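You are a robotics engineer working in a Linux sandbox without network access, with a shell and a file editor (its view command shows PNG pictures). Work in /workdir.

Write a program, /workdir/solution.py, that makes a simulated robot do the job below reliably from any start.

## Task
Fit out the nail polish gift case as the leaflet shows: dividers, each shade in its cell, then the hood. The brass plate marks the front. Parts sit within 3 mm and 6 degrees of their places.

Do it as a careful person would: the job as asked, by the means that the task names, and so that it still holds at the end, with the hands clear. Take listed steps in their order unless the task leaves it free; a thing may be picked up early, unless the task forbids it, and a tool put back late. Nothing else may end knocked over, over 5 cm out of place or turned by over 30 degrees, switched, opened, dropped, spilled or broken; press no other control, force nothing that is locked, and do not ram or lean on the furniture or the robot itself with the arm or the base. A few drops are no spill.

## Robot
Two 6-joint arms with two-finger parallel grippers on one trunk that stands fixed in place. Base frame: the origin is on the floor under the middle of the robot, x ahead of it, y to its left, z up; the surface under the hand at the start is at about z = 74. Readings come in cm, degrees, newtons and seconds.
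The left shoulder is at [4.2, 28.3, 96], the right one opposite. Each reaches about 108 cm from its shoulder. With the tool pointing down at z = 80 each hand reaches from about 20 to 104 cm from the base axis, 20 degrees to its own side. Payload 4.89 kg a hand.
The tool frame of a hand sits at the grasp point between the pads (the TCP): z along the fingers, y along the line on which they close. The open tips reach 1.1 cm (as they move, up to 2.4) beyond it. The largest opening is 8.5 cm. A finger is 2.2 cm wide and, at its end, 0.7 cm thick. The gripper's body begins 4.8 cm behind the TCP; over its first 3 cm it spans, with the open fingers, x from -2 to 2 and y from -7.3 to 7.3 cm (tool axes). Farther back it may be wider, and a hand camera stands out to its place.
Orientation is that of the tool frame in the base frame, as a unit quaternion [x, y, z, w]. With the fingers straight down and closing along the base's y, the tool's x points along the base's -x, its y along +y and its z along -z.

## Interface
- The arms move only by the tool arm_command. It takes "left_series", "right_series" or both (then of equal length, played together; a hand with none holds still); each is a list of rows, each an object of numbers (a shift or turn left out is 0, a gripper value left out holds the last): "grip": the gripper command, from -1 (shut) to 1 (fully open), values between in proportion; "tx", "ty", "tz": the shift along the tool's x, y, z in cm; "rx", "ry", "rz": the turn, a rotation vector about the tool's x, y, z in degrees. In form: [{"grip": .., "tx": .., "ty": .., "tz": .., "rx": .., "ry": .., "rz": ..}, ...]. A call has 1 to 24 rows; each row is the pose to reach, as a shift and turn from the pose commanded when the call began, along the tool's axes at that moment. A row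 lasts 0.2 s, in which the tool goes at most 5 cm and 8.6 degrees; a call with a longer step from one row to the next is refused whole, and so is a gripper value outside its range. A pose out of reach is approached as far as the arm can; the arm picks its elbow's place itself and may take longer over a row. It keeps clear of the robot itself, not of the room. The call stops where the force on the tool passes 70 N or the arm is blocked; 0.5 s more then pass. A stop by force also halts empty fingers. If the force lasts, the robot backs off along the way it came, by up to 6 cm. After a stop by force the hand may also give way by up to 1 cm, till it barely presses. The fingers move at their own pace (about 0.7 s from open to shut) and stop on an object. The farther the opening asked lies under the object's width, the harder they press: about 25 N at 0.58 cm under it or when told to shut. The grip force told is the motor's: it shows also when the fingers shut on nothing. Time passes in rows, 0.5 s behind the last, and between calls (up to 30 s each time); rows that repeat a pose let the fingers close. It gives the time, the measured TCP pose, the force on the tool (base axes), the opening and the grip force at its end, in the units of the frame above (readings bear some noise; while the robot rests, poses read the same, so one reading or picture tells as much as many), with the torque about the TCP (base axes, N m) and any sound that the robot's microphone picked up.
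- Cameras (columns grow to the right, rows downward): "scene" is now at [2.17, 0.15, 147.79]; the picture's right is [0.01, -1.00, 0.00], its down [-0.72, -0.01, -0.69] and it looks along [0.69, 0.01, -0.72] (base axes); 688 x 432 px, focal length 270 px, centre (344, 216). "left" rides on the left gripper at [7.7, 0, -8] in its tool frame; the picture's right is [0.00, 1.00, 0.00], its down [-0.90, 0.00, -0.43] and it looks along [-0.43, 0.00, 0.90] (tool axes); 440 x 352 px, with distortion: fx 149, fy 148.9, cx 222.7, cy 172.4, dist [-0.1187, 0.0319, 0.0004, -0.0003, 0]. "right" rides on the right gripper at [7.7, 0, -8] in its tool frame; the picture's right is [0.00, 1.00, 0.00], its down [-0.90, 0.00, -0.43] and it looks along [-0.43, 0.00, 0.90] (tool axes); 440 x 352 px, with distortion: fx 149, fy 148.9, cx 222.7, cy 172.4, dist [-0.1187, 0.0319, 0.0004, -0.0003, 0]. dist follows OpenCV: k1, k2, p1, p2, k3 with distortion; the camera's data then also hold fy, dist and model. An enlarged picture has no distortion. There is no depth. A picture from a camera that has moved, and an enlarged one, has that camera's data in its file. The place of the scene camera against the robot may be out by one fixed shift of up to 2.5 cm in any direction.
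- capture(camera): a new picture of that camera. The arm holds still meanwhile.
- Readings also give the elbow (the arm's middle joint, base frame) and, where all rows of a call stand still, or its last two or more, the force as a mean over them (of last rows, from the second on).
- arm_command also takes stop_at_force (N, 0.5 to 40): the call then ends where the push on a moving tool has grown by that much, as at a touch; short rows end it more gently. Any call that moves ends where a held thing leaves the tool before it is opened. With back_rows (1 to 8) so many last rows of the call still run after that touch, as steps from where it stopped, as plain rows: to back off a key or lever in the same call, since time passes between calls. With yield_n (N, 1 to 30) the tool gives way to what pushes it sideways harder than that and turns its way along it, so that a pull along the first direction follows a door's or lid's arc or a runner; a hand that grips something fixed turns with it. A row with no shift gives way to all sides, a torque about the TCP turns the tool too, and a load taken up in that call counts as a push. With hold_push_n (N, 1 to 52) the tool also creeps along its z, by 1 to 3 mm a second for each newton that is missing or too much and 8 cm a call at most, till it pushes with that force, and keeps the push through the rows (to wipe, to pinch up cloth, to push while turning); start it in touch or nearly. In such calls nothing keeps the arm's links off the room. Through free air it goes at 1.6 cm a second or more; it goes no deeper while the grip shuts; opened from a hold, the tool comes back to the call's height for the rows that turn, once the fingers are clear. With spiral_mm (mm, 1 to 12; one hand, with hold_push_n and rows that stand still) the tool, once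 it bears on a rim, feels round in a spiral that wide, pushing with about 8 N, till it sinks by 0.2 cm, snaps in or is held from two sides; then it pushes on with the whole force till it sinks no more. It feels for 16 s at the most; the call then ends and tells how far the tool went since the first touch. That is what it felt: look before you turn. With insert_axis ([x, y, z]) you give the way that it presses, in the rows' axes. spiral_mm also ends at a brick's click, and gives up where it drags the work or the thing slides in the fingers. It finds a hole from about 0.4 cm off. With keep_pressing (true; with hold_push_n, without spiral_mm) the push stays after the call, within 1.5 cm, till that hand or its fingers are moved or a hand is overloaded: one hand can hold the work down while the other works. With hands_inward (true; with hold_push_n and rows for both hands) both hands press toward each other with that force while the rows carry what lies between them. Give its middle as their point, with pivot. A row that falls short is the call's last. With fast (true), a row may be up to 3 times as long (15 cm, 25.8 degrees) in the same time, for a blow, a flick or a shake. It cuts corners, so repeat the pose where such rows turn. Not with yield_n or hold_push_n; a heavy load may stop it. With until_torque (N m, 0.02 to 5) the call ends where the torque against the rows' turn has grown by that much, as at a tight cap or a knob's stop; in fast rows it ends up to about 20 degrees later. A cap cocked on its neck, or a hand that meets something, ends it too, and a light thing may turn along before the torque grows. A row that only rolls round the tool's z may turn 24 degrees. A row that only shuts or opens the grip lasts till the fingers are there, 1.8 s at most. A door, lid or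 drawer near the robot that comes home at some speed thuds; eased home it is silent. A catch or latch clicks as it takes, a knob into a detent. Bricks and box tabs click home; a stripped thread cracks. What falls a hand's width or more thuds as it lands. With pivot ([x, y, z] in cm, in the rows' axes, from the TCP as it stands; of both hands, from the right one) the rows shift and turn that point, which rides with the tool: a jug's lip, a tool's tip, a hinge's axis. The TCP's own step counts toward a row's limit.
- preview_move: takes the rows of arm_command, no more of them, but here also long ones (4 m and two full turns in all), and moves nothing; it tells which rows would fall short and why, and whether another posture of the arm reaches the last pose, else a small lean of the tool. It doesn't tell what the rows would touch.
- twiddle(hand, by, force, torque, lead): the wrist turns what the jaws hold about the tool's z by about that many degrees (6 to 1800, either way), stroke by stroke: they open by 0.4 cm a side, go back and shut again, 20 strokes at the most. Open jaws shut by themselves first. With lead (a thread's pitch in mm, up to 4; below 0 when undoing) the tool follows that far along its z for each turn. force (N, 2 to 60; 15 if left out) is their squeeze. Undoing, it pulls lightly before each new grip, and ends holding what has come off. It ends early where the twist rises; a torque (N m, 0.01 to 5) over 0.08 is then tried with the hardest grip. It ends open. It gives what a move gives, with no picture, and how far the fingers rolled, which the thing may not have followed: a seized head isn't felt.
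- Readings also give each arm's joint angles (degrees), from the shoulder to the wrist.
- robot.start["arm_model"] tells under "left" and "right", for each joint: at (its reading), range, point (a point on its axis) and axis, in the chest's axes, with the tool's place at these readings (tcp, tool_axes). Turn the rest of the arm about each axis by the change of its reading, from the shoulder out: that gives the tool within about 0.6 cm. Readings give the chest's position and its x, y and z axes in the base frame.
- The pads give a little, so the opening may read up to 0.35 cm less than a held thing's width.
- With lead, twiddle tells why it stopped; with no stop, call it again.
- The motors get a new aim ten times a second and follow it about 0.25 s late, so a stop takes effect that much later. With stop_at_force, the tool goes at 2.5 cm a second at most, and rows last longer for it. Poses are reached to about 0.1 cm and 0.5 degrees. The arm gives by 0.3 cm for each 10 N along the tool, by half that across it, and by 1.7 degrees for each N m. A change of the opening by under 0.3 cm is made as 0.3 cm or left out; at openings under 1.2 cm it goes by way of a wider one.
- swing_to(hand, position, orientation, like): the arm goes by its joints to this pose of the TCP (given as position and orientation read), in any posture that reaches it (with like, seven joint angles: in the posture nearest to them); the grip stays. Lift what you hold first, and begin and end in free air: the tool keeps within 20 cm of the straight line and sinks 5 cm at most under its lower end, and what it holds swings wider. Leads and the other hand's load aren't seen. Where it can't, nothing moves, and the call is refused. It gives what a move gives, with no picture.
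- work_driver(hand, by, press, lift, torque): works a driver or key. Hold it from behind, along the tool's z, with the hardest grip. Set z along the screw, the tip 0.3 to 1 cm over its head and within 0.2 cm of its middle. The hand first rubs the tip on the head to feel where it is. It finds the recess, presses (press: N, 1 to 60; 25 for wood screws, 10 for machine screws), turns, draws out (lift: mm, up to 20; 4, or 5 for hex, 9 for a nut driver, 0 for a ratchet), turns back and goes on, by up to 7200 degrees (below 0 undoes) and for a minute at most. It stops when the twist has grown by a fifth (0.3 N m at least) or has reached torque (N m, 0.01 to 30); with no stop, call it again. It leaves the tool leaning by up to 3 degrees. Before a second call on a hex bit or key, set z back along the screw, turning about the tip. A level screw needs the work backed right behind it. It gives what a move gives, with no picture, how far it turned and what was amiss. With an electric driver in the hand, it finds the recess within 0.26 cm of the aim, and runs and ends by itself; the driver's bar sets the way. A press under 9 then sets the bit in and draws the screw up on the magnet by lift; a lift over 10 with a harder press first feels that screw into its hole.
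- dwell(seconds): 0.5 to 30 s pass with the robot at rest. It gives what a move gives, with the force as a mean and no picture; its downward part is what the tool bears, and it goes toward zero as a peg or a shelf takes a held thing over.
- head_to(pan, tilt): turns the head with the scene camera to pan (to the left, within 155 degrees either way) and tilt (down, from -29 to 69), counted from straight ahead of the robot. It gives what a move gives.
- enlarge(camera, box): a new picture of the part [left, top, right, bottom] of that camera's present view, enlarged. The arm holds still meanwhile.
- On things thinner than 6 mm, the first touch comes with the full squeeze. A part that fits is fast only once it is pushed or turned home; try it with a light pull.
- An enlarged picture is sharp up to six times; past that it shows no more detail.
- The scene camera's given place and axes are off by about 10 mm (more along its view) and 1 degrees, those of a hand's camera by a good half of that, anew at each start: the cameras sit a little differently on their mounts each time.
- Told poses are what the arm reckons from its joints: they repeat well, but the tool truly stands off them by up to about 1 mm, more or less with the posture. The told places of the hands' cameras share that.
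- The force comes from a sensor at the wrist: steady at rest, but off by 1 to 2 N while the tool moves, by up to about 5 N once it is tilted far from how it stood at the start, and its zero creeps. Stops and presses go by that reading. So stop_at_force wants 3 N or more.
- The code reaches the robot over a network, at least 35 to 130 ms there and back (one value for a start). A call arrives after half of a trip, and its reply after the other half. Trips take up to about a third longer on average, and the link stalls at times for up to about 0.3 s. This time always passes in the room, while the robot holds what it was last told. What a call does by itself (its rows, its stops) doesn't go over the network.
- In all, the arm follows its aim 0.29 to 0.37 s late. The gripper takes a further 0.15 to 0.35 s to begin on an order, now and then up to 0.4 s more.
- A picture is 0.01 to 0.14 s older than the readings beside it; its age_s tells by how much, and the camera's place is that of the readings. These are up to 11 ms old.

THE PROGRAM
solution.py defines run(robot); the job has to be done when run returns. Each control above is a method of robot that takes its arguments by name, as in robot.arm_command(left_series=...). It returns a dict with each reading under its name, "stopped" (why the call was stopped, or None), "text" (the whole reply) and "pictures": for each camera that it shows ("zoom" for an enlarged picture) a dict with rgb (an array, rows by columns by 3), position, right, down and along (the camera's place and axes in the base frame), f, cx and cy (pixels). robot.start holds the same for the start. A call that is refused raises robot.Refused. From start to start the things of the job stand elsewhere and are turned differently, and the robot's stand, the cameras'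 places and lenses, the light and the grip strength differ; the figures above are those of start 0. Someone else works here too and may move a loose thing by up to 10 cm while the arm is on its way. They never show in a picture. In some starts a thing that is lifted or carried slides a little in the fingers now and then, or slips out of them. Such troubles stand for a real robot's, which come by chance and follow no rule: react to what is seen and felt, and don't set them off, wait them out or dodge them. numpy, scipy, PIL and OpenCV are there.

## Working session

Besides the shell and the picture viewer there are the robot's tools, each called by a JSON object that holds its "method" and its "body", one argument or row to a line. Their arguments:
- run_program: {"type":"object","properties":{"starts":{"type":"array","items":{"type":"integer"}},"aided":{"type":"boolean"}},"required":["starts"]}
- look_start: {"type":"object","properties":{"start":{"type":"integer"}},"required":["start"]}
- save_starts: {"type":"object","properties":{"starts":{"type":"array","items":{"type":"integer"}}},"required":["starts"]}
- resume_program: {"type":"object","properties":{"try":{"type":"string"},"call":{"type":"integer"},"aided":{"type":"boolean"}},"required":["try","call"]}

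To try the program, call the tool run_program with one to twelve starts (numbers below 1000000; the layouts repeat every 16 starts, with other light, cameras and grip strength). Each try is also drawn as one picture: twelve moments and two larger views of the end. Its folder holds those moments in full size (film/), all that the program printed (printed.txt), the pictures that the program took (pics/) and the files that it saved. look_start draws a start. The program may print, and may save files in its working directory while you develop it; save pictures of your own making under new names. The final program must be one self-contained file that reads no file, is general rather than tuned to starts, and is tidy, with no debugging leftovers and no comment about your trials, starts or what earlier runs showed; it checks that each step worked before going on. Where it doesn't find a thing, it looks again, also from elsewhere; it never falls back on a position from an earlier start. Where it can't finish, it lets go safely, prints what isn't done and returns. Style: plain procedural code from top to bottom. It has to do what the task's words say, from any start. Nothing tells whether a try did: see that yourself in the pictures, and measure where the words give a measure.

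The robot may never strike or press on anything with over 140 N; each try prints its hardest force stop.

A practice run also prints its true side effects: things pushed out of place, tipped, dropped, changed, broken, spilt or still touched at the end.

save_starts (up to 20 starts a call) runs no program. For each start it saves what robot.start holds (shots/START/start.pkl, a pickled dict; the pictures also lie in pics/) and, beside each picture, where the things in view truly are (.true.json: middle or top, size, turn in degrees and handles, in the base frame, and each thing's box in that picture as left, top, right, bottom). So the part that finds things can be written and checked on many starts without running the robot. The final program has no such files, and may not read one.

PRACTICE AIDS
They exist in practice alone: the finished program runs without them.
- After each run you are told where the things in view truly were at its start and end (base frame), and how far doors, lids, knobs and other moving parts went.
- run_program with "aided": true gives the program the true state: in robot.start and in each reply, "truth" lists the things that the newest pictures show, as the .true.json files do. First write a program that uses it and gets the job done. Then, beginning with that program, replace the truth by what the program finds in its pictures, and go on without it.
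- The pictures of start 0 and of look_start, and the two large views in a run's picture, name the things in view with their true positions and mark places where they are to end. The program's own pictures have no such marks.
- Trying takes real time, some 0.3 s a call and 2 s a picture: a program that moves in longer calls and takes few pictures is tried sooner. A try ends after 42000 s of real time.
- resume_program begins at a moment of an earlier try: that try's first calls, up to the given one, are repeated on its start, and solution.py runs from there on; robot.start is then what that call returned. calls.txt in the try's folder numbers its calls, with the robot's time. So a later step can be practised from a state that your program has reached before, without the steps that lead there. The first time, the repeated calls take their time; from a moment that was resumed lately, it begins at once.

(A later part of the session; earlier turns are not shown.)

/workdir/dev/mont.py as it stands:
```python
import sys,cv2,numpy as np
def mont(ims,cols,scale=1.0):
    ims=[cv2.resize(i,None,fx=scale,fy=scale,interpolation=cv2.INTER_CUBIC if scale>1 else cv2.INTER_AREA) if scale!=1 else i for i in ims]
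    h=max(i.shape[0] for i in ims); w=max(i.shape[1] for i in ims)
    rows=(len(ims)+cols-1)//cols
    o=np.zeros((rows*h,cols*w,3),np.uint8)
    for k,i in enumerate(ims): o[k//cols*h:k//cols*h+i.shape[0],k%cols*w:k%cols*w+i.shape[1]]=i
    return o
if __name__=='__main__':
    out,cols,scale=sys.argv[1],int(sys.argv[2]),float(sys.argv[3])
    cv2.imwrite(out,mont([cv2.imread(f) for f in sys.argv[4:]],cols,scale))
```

View /workdir/dev/case.png

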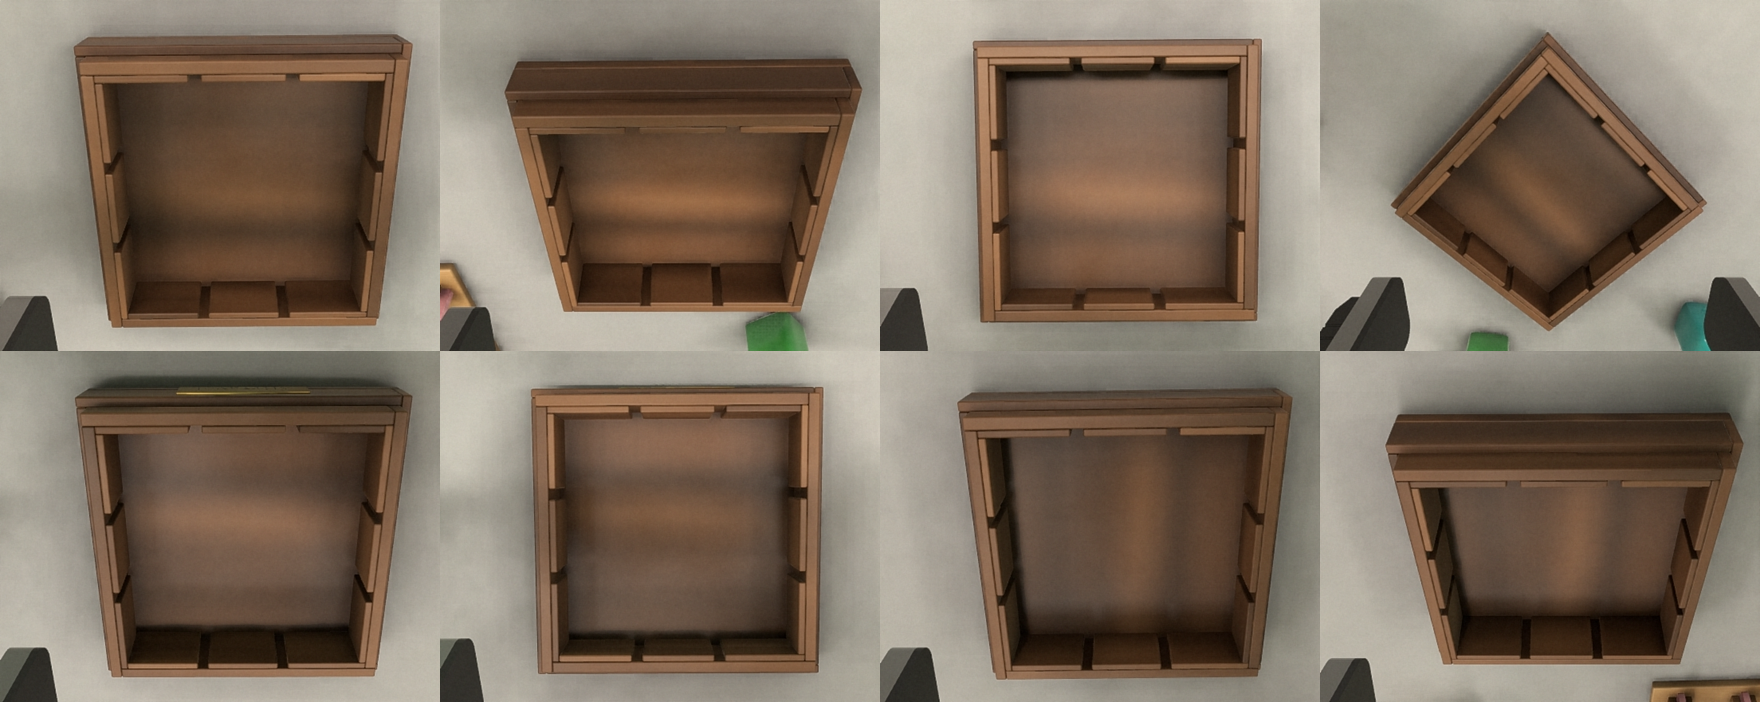

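View /workdir/dev/casez.png

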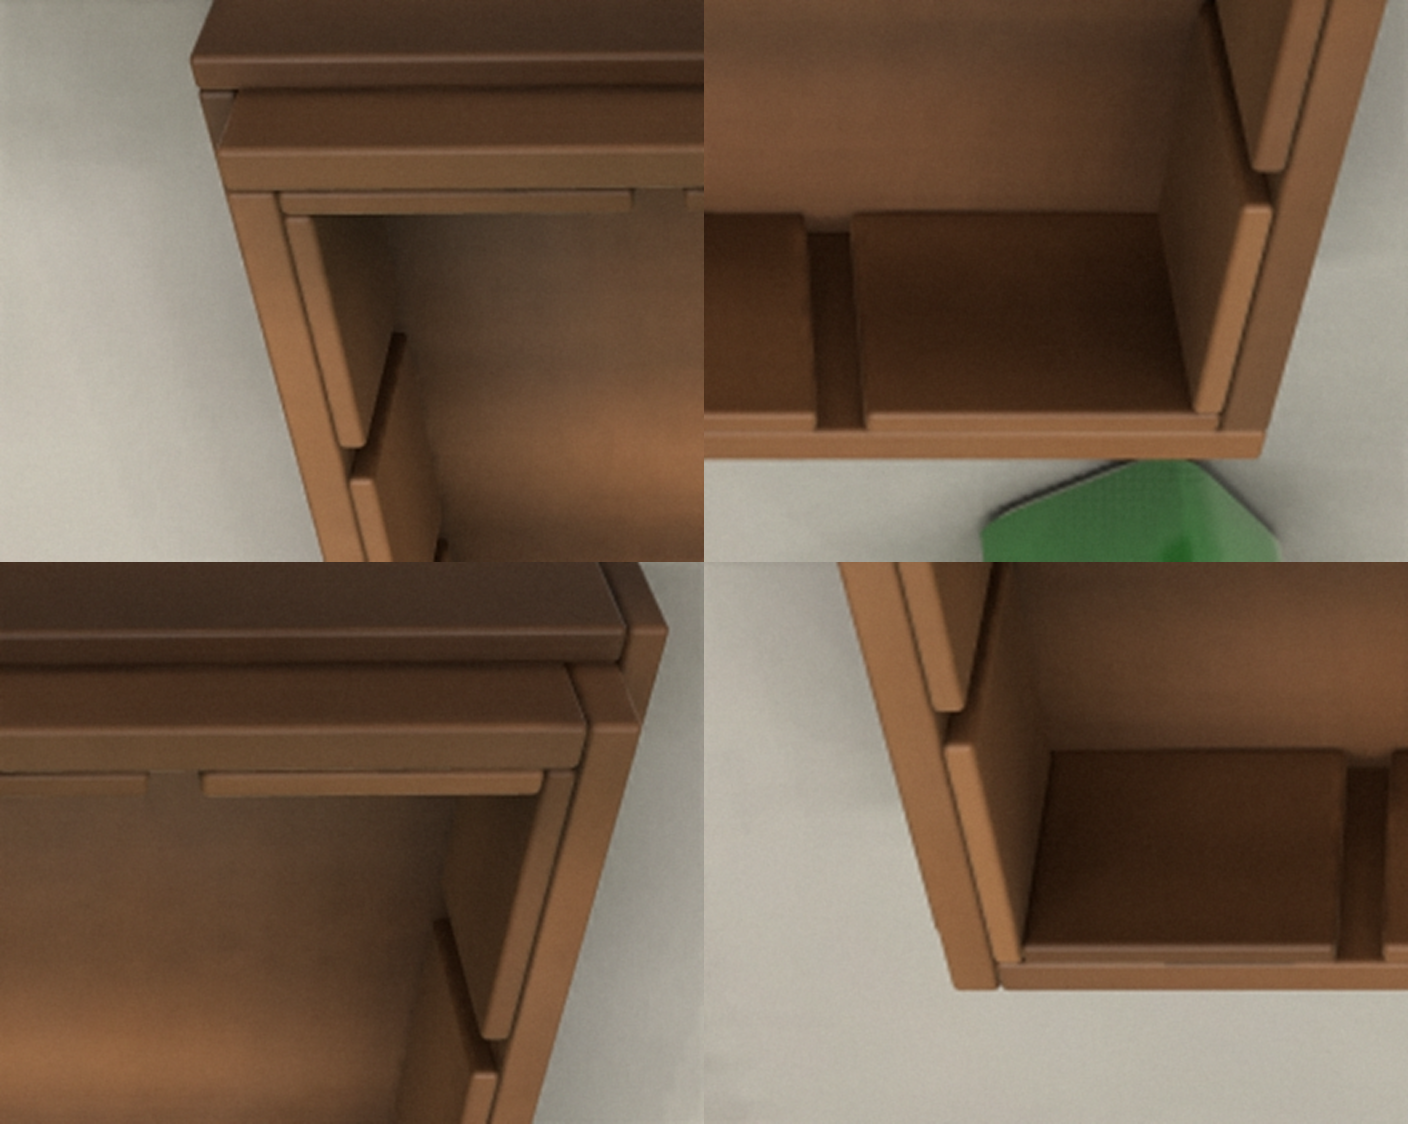

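View /workdir/dev/bottle.png

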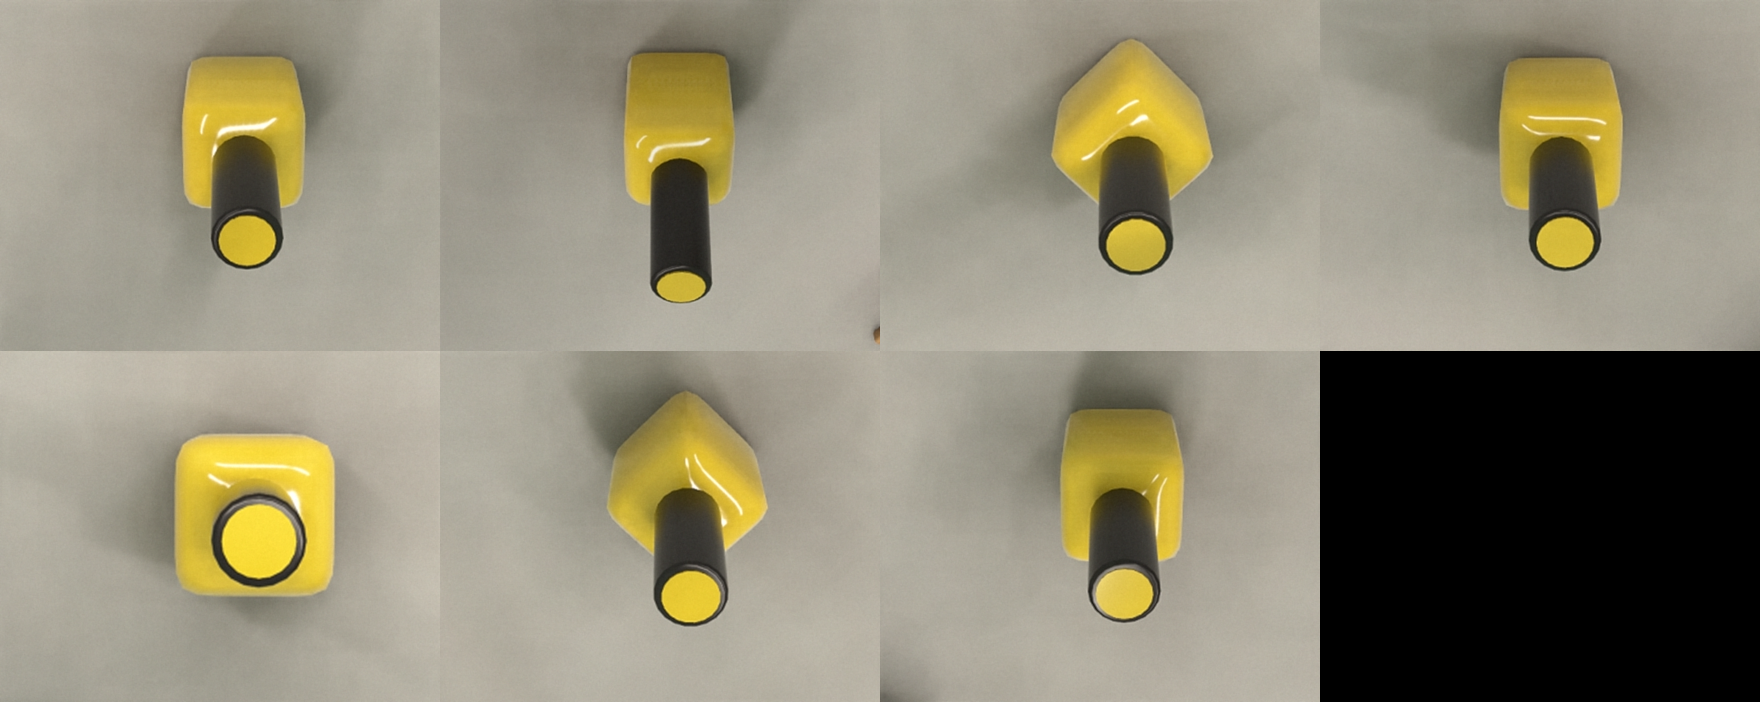

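View /workdir/dev/rack.png

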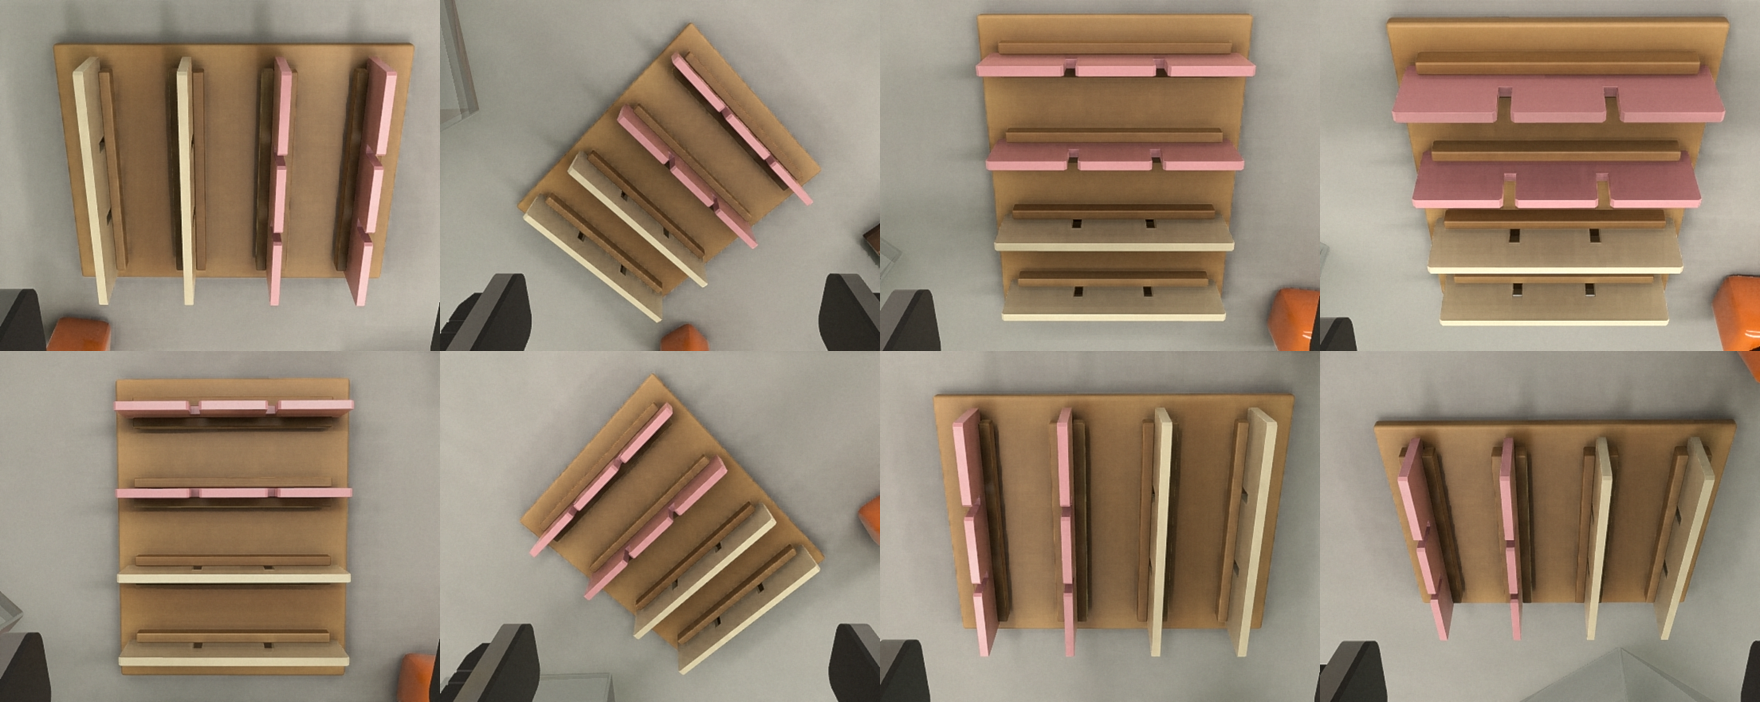

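View /workdir/dev/hood.png

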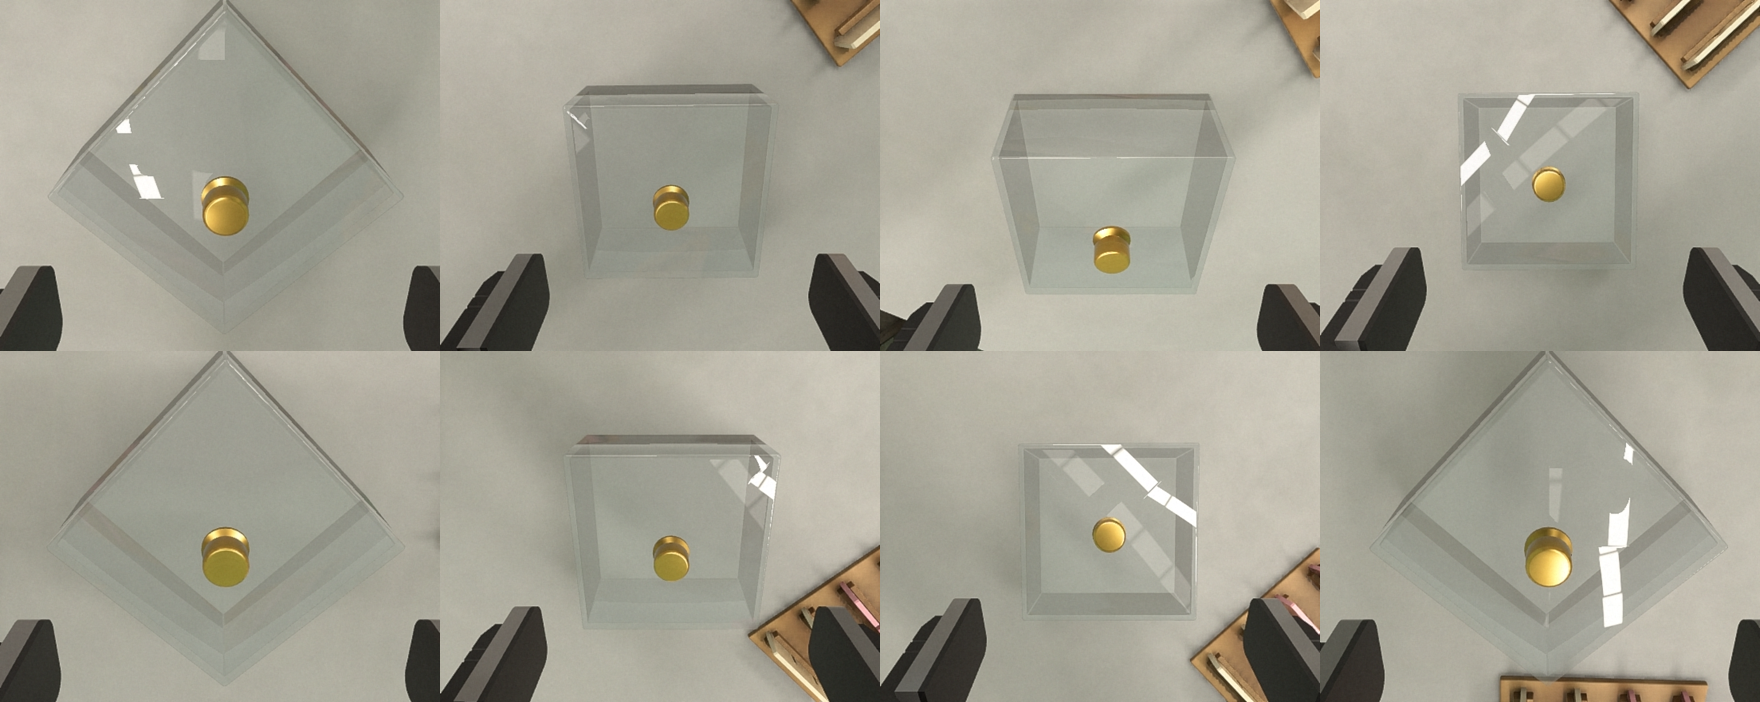

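```bash
cd /workdir; cat > dev/meas.py <<'EOF'
import numpy as np, cv2, pickle, sys
from scipy.spatial.transform import Rotation as Rot
from scipy.optimize import least_squares
sys.path.insert(0,'/workdir/dev')
from mont import mont
def mkview(p):
    return dict(pos=np.array(p['position'],float),R=Rot.from_matrix(np.c_[p['right'],p['down'],p['along']]).as_matrix(),f=p['f'],c=np.array([p['cx'],p['cy']])-0.5,rgb=p['rgb'],im=cv2.GaussianBlur(p['rgb'].astype(np.float32),(0,0),0.8))
def corr(v,m):
    w=dict(v); w['pos']=v['pos']+v['R']@m[:3]; w['R']=v['R']@Rot.from_rotvec(np.radians(m[3:6])).as_matrix(); return w
def proj(v,P):
    q=(P-v['pos'])@v['R']; return q[:,:2]/q[:,2:]*v['f']+v['c']
def box(x0,x1,y0,y1,z0,z1): return np.array([[x,y,z] for x in(x0,x1) for y in(y0,y1) for z in(z0,z1)],float)
def place(V,x,y,z,yaw): return V@Rot.from_euler('z',yaw,degrees=True).as_matrix().T+[x,y,z]
def outline(v,pieces,step=5):
    V=np.vstack(pieces); uv=proj(v,V); o=0; hulls=[]
    for p in pieces:
        hulls.append(o+cv2.convexHull(uv[o:o+len(p)].astype(np.float32),returnPoints=False)[:,0]); o+=len(p)
    out=[]
    for k,h in enumerate(hulls):
        c=uv[h].mean(0)
        for i,j in zip(h,np.roll(h,-1)):
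            d=uv[j]-uv[i]; L=np.linalg.norm(d)
            if L<1e-6: continue
            n=np.array([d[1],-d[0]])/L
            if n@(uv[i]-c)<0:n=-n
            m=int(L/step+0.7)
            for t in (np.arange(m)+.5)/max(m,1):
                p=proj(v,(V[i]*(1-t)+V[j]*t)[None])[0]
                if any(cv2.pointPolygonTest(uv[g].astype(np.float32),tuple(p),True)>-0.5 for kk,g in enumerate(hulls) if kk!=k): continue
                if not(4<p[0]<v['im'].shape[1]-5 and 4<p[1]<v['im'].shape[0]-6): continue
                out.append((i,j,t,*p,*n))
    return np.array(out)
def search(v,p,n,w,like):
    ts=np.arange(-w-3,w+3.01,0.5); tg=np.c_[-n[:,1],n[:,0]]; pr=0
    for s in(-1.5,0,1.5):
        q=(p+s*tg)[:,None]+ts[None,:,None]*n[:,None]
        pr=pr+cv2.remap(v['im'],q[...,0].astype(np.float32),q[...,1].astype(np.float32),cv2.INTER_LINEAR,borderMode=cv2.BORDER_REPLICATE)/3
    g=np.linalg.norm(pr[:,7:-5]-pr[:,5:-7],axis=2)
    l=like(pr); sc=g*np.clip(l[:,:-12]-l[:,12:],0,1)
    k=np.clip(sc.argmax(1),1,sc.shape[1]-2); a=np.arange(len(k))
    for _ in range(3):
        k=np.clip(k+(g[a,k+1]>g[a,k])*1-(g[a,k-1]>g[a,k])*1,1,sc.shape[1]-2)
    d=np.clip(0.5*(g[a,k-1]-g[a,k+1])/np.minimum(g[a,k-1]-2*g[a,k]+g[a,k+1],-1e-6),-1,1)
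    return p+n*(ts[6:-6][k]+0.5*d)[:,None], sc.max(1)
def warm(c): return np.clip(((c[...,0]-c[...,2])/(c.sum(-1)+15)-0.06)/0.08,0,1)
def fit(views,model,x0,like,widths,prior=None,minsc=3):
    x=np.array(x0,float)
    for w in widths:
        obs=[]
        for k,v in enumerate(views):
            pcs,m=model(x,k); vv=corr(v,m); s=outline(vv,pcs)
            q,sc=search(vv,s[:,3:5],s[:,5:7],w,like); ok=sc>minsc
            obs.append((s[ok,0].astype(int),s[ok,1].astype(int),s[ok,2:3],s[ok,5:7],q[ok]))
        def res(x,split=False):
            r=[]
            for k,(v,(i,j,t,n,q)) in enumerate(zip(views,obs)):
                pcs,m=model(x,k); V=np.vstack(pcs)
                r.append(((proj(corr(v,m),V[i]*(1-t)+V[j]*t)-q)*n).sum(1))
            if split: return r
            if prior is not None: r.append(prior(x))
            return np.concatenate(r)
        x=least_squares(res,x,loss='cauchy',f_scale=max(w/6,0.5),max_nfev=12).x
    return x,res(x,True),obs
def draw(v,pcs,q=None,s=2):
    im=cv2.resize(v['rgb'][:,:,::-1],None,fx=s,fy=s,interpolation=cv2.INTER_CUBIC).copy()
    for p in pcs:
        h=cv2.convexHull(proj(v,p).astype(np.float32))[:,0]
        cv2.polylines(im,[np.round(((h+.5)*s-.5)*16).astype(np.int32)],True,(255,255,0),1,cv2.LINE_AA,4)
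    if q is not None:
        for p in q: cv2.circle(im,tuple(np.round(((p+.5)*s-.5)*16).astype(int)),16,(0,0,255),-1,cv2.LINE_AA,4)
    return im
def ortho(v,o,ex,ey,hx,hy,s=60):
    xs=np.arange(-hx*s,hx*s+1)/s; ys=np.arange(-hy*s,hy*s+1)/s
    P=np.array(o)+xs[None,:,None]*np.array(ex)+ys[:,None,None]*np.array(ey)
    uv=proj(v,P.reshape(-1,3)).reshape(len(ys),len(xs),2).astype(np.float32)
    return cv2.remap(v['rgb'],uv[...,0],uv[...,1],cv2.INTER_CUBIC)[:,:,::-1].copy()
EOF
cat > dev/m_case.py <<'EOF'
from meas import *
L=pickle.load(open('/workdir/runs/003_start0/log.pkl','rb'))
views=[mkview(l[3]) for l in L if l[0]=='case']
def model(x,k):
    a,h1,b,h2=x[10:14]
    return [place(box(-a,a,-a,a,0,h1),*x[6:10]),place(box(-b,b,-b,b,0.5,h2),*x[6:10])],x[:6]
x0=[0]*6+[63.4,1.9,74,87,6.4,2,6,3.2]
x,r,obs=fit(views,model,x0,warm,[25,12,6,3,3],prior=lambda x:(x[10:14]-x0[10:14])*3)
print(np.round(x,3)); print([round(float(np.median(abs(a))),2) for a in r])
np.save('/workdir/dev/x_case.npy',x)
def m2(y,k):
    z=x.copy(); z[6:10]=y; return model(z,0)
for v in views:
    y,r,_=fit([v],m2,x[6:10],warm,[5,3,3]); print(np.round(y-x[6:10],3),np.round(np.median(abs(r[0])),2))
cv2.imwrite('/workdir/dev/a.png',mont([draw(corr(views[k],x[:6]),model(x,k)[0],obs[k][4]) for k in (1,2)],2))
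EOF
cd dev; time python3 m_case.py
```

```text
[-4.5800e-01  1.2700e-01 -2.6700e-01  7.7900e-01 -3.2700e-01 -1.1000e-02
  6.3457e+01  1.8580e+00  7.4012e+01  8.7415e+01  6.4660e+00  2.2050e+00
  6.0800e+00  3.1610e+00]
[0.15, 0.38, 0.27, 0.47, 0.22, 0.3, 0.18, 0.16, 0.14, 0.3, 0.1, 0.39, 0.19, 0.14, 0.16, 0.29]
[-0.014  0.004  0.003  0.018] 0.11
[-0.019  0.007  0.062 -0.003] 0.13
[ 0.013 -0.011  0.02  -0.016] 0.13
[ 0.04   0.04  -0.05   0.037] 0.36
[-0.011 -0.005 -0.004 -0.006] 0.08
[-0.011  0.017 -0.002  0.007] 0.09
[ 0.005  0.018 -0.014  0.073] 0.21
[ 0.008  0.005 -0.008 -0.014] 0.09
[ 0.011  0.002  0.02  -0.001] 0.12
[-0.026 -0.001 -0.012  0.025] 0.08
[-0.001  0.003 -0.009  0.009] 0.08
[ 0.029 -0.042 -0.029  0.004] 0.09
[-0.01   0.003 -0.001 -0.014] 0.09
[-0.008 -0.026 -0.021 -0.035] 0.1
[ 0.002  0.01   0.027 -0.009] 0.13
[ 0.017  0.014  0.001 -0.009] 0.19
real	0m1.916s
user	0m2.644s
sys	0m0.144s
```

View /workdir/dev/a.png

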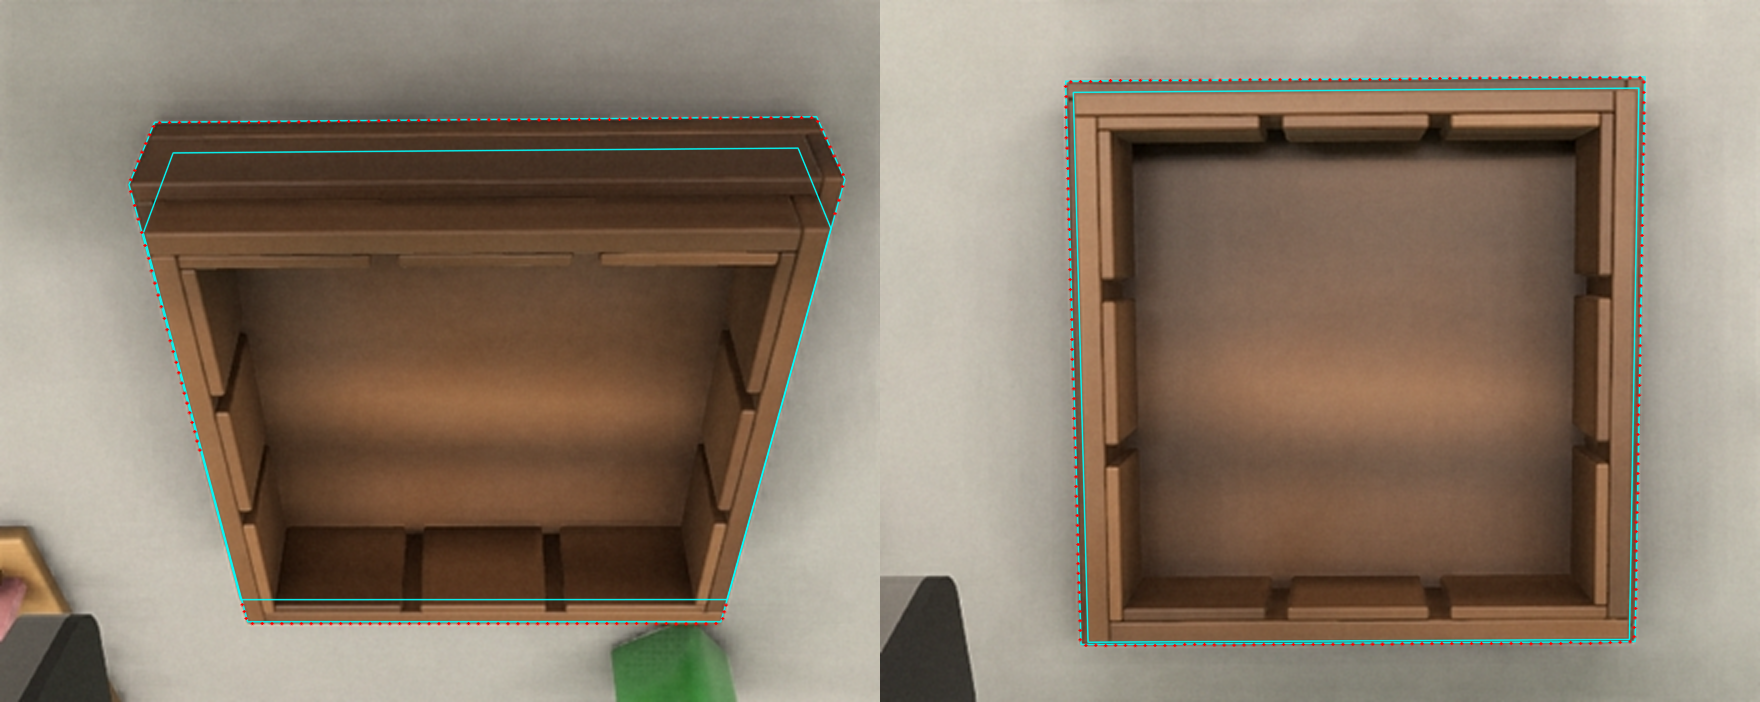

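```bash
cd /workdir/dev; cat > m_rest.py <<'EOF'
from meas import *
np.set_printoptions(suppress=True,linewidth=150)
L=pickle.load(open('/workdir/runs/003_start0/log.pkl','rb'))
xc=np.load('x_case.npy'); M=xc[:6]
def grid(im,hx,hy,s,step=1.0):
    for k in np.arange(-int(hx),int(hx)+.01,step):
        u=int(round((k+hx)*s)); cv2.line(im,(u,0),(u,14),(255,255,0),1); cv2.putText(im,'%g'%k,(u+2,26),0,0.4,(255,255,0),1)
    for k in np.arange(-int(hy),int(hy)+.01,step):
        u=int(round((k+hy)*s)); cv2.line(im,(0,u),(14,u),(255,255,0),1); cv2.putText(im,'%g'%k,(16,u+4),0,0.4,(255,255,0),1)
    return im
cv=[corr(mkview(l[3]),M) for l in L if l[0]=='case']
Rc=Rot.from_euler('z',xc[9],degrees=True).as_matrix()
top=np.median([ortho(v,[xc[6],xc[7],xc[8]+3.17],Rc[:,0],-Rc[:,1],7,7,60) for v in cv],0).astype(np.uint8)
g=top.astype(float).sum(2)
def edges(pr,h,s=60,th=2):
    d=np.gradient(pr); a=abs(d)
    return [(round(i/s-h,2),round(d[i])) for i in range(1,len(d)-1) if a[i]>th and a[i]>=a[i-1] and a[i]>a[i+1]]
print('across walls x',edges(g[390:450].mean(0),7)); print('across walls y',edges(g[:,390:450].mean(1),7))
r=int((7-5.4)*60); print('along liner',edges(g[r-3:r+4].mean(0),7)); print('along liner',edges(g[:,r-3:r+4].mean(1),7))
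v=cv[1]; side=ortho(v,np.array([xc[6],xc[7],xc[8]+1.6])-Rc[:,1]*5.25,Rc[:,0],[0,0,-1],7,2,60)
print('far wall',edges(side.astype(float).sum(2)[:,390:450].mean(1),2), edges(side.astype(float).sum(2)[100:140].mean(0),7))
# bottles
bv=[mkview(l[3]) for l in L if l[0]=='bottle']
def ring(a,c,z): return np.array([[sx*u,sy*w,z] for sx in(-1,1) for sy in(-1,1) for u,w in((a,a-c),(a-c,a),(a-c*.293,a-c*.293))])
def circ(r,z,n=24): t=np.arange(n)*2*np.pi/n; return np.c_[r*np.cos(t),r*np.sin(t),np.full(n,z)]
def bm(x,k):
    a,c,zb,ab,zs,zt,at,r0,r1,H=x[4:14]
    body=np.vstack([ring(ab,c,0),ring(a,c,zb),ring(a,c,zs),ring(at,c,zt)])
    cap=np.vstack([circ(r0,3.8),circ(r1,H)])
    return [place(body,*x[:4]),place(cap,*x[:4])],M
def nt(c):
    ch=np.clip(((c[...,0]-c[...,2])/(c.sum(-1)+15)-0.06)/0.1,0,1); return np.maximum(ch,np.clip((260-c.sum(-1))/80,0,1))
x0=np.array([55.5,-15.3,74,-153,1.5,0.3,0.2,1.35,3.2,3.6,1.2,.72,.68,7.4])
x,r,obs=fit(bv,bm,x0,nt,[15,8,4,3,3],prior=lambda x:np.r_[(x[2]-74)*100,(x[4:]-x0[4:])*3])
print('bottle',np.round(x,3),[round(float(np.median(abs(a))),2) for a in r])
bim=[draw(corr(bv[k],M),bm(x,k)[0],obs[k][4],2)[:,220:660] for k in (1,2)]
rv=[corr(mkview(l[3]),M) for l in L if l[0]=='rack']
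d1=grid(ortho(rv[3],[70.3,-17,76.1],[0,1,0],[0,0,-1],7,2.2,60),7,2.2,60)
d2=grid(ortho(rv[3],[78.3,-17,76.1],[0,1,0],[0,0,-1],7,2.2,60),7,2.2,60)
rt=np.median([ortho(v,[76.5,-17,77.58],[0,1,0],[1,0,0],7,9,60) for v in rv],0).astype(np.uint8); g=rt.astype(float).sum(2)
print('div across',edges(g[:,390:450].mean(1),9,th=5)); 
for xx in(-6,-2,2,6):
    r=int((9+xx)*60); print('along',edges(g[r-4:r+5].mean(0),7,th=5))
cv2.imwrite('a.png',np.hstack([grid(top,7,7,60),np.vstack([d1,d2,grid(side,7,2,60),np.zeros((70,841,3),np.uint8)])]))
hv=[corr(mkview(l[3]),M) for l in L if l[0]=='hood']
Rh=Rot.from_euler('z',-133,degrees=True).as_matrix()
def enh(im): return np.clip((im.astype(float)-np.median(im))*4+128,0,255).astype(np.uint8)
hs=grid(enh(ortho(hv[2],np.array([81.4,-37.3,78.4])-Rh[:,1]*6.4,Rh[:,0],[0,0,-1],7.5,5.8,60)),7.5,5.8,60)
cv2.imwrite('b.png',mont([np.hstack(bim),hs],2))
EOF
python3 m_rest.py
```

```text
across walls x [(-6.68, -2), (-6.45, -3), (-6.33, -6), (-6.2, -36), (-6.12, -6), (-6.05, 14), (-5.98, -4), (-5.92, 4), (-5.73, 2), (-5.62, -23), (-5.53, 28), (-5.43, 3), (-5.28, -26), (-5.2, 2), (-5.12, -4), (-4.92, -2), (-4.57, 5), (-4.4, 3), (4.15, -2), (4.57, -5), (4.88, 2), (5.2, -4), (5.3, 31), (5.4, -3), (5.47, 2), (5.55, -31), (5.63, 33), (5.72, -4), (5.78, -2), (6.05, -7), (6.08, 4), (6.12, -5), (6.18, 39), (6.23, -9), (6.35, 8), (6.45, 2), (6.57, 2), (6.72, 2)]
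across walls y [(-6.32, -4), (-6.2, -33), (-6.13, 6), (-6.05, 14), (-5.72, 2), (-5.65, -37), (-5.55, 39), (-5.47, -4), (-5.33, -34), (-5.3, -35), (-5.23, 4), (-4.83, -2), (-4.77, -3), (-4.7, -2), (-4.52, 8), (-4.48, 8), (-4.42, 12), (-4.3, 6), (4.48, -4), (4.58, -6), (4.72, -3), (4.75, -2), (5.18, -4), (5.28, 26), (5.38, -5), (5.52, -16), (5.6, 21), (5.7, -3), (6.0, -7), (6.07, -15), (6.15, 41), (6.47, 4), (6.95, -4)]
along liner [(-6.72, -2), (-6.52, -10), (-6.42, -3), (-6.33, -3), (-6.25, -9), (-6.2, -58), (-6.15, 9), (-6.12, -14), (-6.05, 26), (-5.75, 2), (-5.72, 2), (-5.62, -33), (-5.55, 30), (-2.22, 4), (-2.08, -45), (-1.98, -5), (-1.82, -2), (-1.68, -2), (-1.57, 46), (-1.47, -3), (1.47, 3), (1.55, -42), (1.58, -46), (2.08, 53), (2.18, -3), (5.25, -46), (5.32, 33), (5.4, -2), (5.45, 3), (5.53, -32), (5.62, 41), (5.7, -4), (6.05, -15), (6.08, 9), (6.18, 48), (6.27, 6), (6.35, 8), (6.47, 2), (6.6, 4)]
along liner [(-6.75, -3), (-6.58, -10), (-6.32, -10), (-6.2, -45), (-6.05, 15), (-5.73, 3), (-5.63, -35), (-5.55, 37), (-5.47, -3), (-5.43, 2), (-5.35, -33), (-5.27, 38), (-5.17, -3), (-2.08, -40), (-1.68, -3), (-1.6, 50), (-1.5, -6), (0.08, 2), (1.55, -33), (1.92, 2), (2.07, 52), (2.15, -4), (5.53, -29), (5.6, 17), (5.68, -4), (6.0, -10), (6.03, 7), (6.07, -14), (6.13, 60), (6.2, -6), (6.23, 9), (6.27, -5), (6.33, 4), (6.4, 2), (6.45, 5), (6.57, 2)]
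far wall [(-1.92, 8), (-1.83, -15), (-1.72, 24), (-1.63, -46), (-1.52, 9), (0.62, -3), (0.77, -7), (0.9, 30), (1.0, -6), (1.15, 4), (1.22, 2)] [(-6.78, -17), (-6.7, -20), (-6.62, -18), (-6.27, -9), (-6.2, 4), (-6.12, 8), (-6.03, 12), (-5.87, -16), (-5.8, -17), (-5.63, -3), (-5.48, -4), (-5.27, -17), (-5.18, 5), (-4.75, 3), (-2.05, -17), (-1.95, 4), (-1.67, -2), (-1.58, 15), (1.37, 3), (1.42, 2), (1.48, 2), (1.57, -23), (1.67, 4), (2.03, 11), (5.3, 11), (5.43, 3), (5.52, 4), (5.8, 15), (5.88, 13), (5.93, 13), (6.1, -12), (6.2, -11), (6.32, 7), (6.62, 17), (6.68, 20), (6.78, 18), (6.92, -2)]
bottle [  55.551  -15.285   74.    -153.045    1.504    0.485    0.178    1.35     3.292    3.738    1.242    0.777    0.739    7.457] [0.32, 0.34, 0.26, 0.42, 0.21, 0.31, 1.25]
div across [(-8.68, 5), (-8.62, 11), (-8.58, -11), (-8.38, 13), (-8.35, -12), (-6.18, 43), (-5.87, 9), (-5.78, -84), (-5.7, 8), (-5.05, -12), (-4.78, 12), (-4.53, 24), (-3.43, 8), (-3.38, -5), (-3.13, 6), (-2.17, 65), (-1.83, 10), (-1.77, -78), (-1.55, -14), (-1.5, -12), (-1.37, 18), (-1.3, -12), (-1.13, 10), (-1.07, 7), (-1.02, 13), (0.25, -5), (0.9, -7), (1.02, 8), (1.7, 8), (1.77, -7), (1.87, 54), (1.97, -6), (2.17, 13), (2.27, -103), (2.37, 11), (2.43, 7), (2.57, 8), (3.82, 10), (4.12, 6), (4.47, -7), (4.6, 7), (4.67, 8), (4.78, 9), (5.33, 6), (5.78, -7), (5.88, 64), (6.2, 7), (6.28, -58), (6.5, 6), (8.2, -13), (8.77, -22), (8.85, -22)]
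along [(-5.58, 7), (-5.52, 11), (-5.47, 13), (-5.4, 13), (-2.2, -23), (-2.07, -32), (-2.0, -31), (-1.85, -7), (-1.68, 8), (-1.58, 41), (-1.47, 27), (1.47, -21), (1.57, -42), (1.65, -21), (1.73, -7), (1.93, 10), (1.98, 13), (2.05, 27), (2.17, 34), (2.27, -6), (5.4, -15), (5.48, -17), (5.53, -12), (6.67, -6)]
along [(-5.5, 16), (-5.43, 13), (-2.2, -18), (-2.12, 9), (-2.03, -44), (-1.88, -7), (-1.6, 46), (-1.52, 29), (-1.47, 22), (1.43, -10), (1.48, -13), (1.58, -40), (1.63, -29), (1.75, -12), (1.93, 8), (2.02, 36), (2.15, 20), (2.18, 30), (2.25, -6), (5.38, -7), (5.42, -9), (5.5, -13), (5.57, -11)]
along [(-5.58, 10), (-5.48, 22), (-5.42, 16), (5.4, -5), (5.5, -37), (5.57, -19), (5.63, -7)]
along [(-5.57, 17), (-5.53, 16), (-5.47, 15), (5.33, 5), (5.43, -21), (5.52, -37), (5.72, -5), (6.55, -7)]
```

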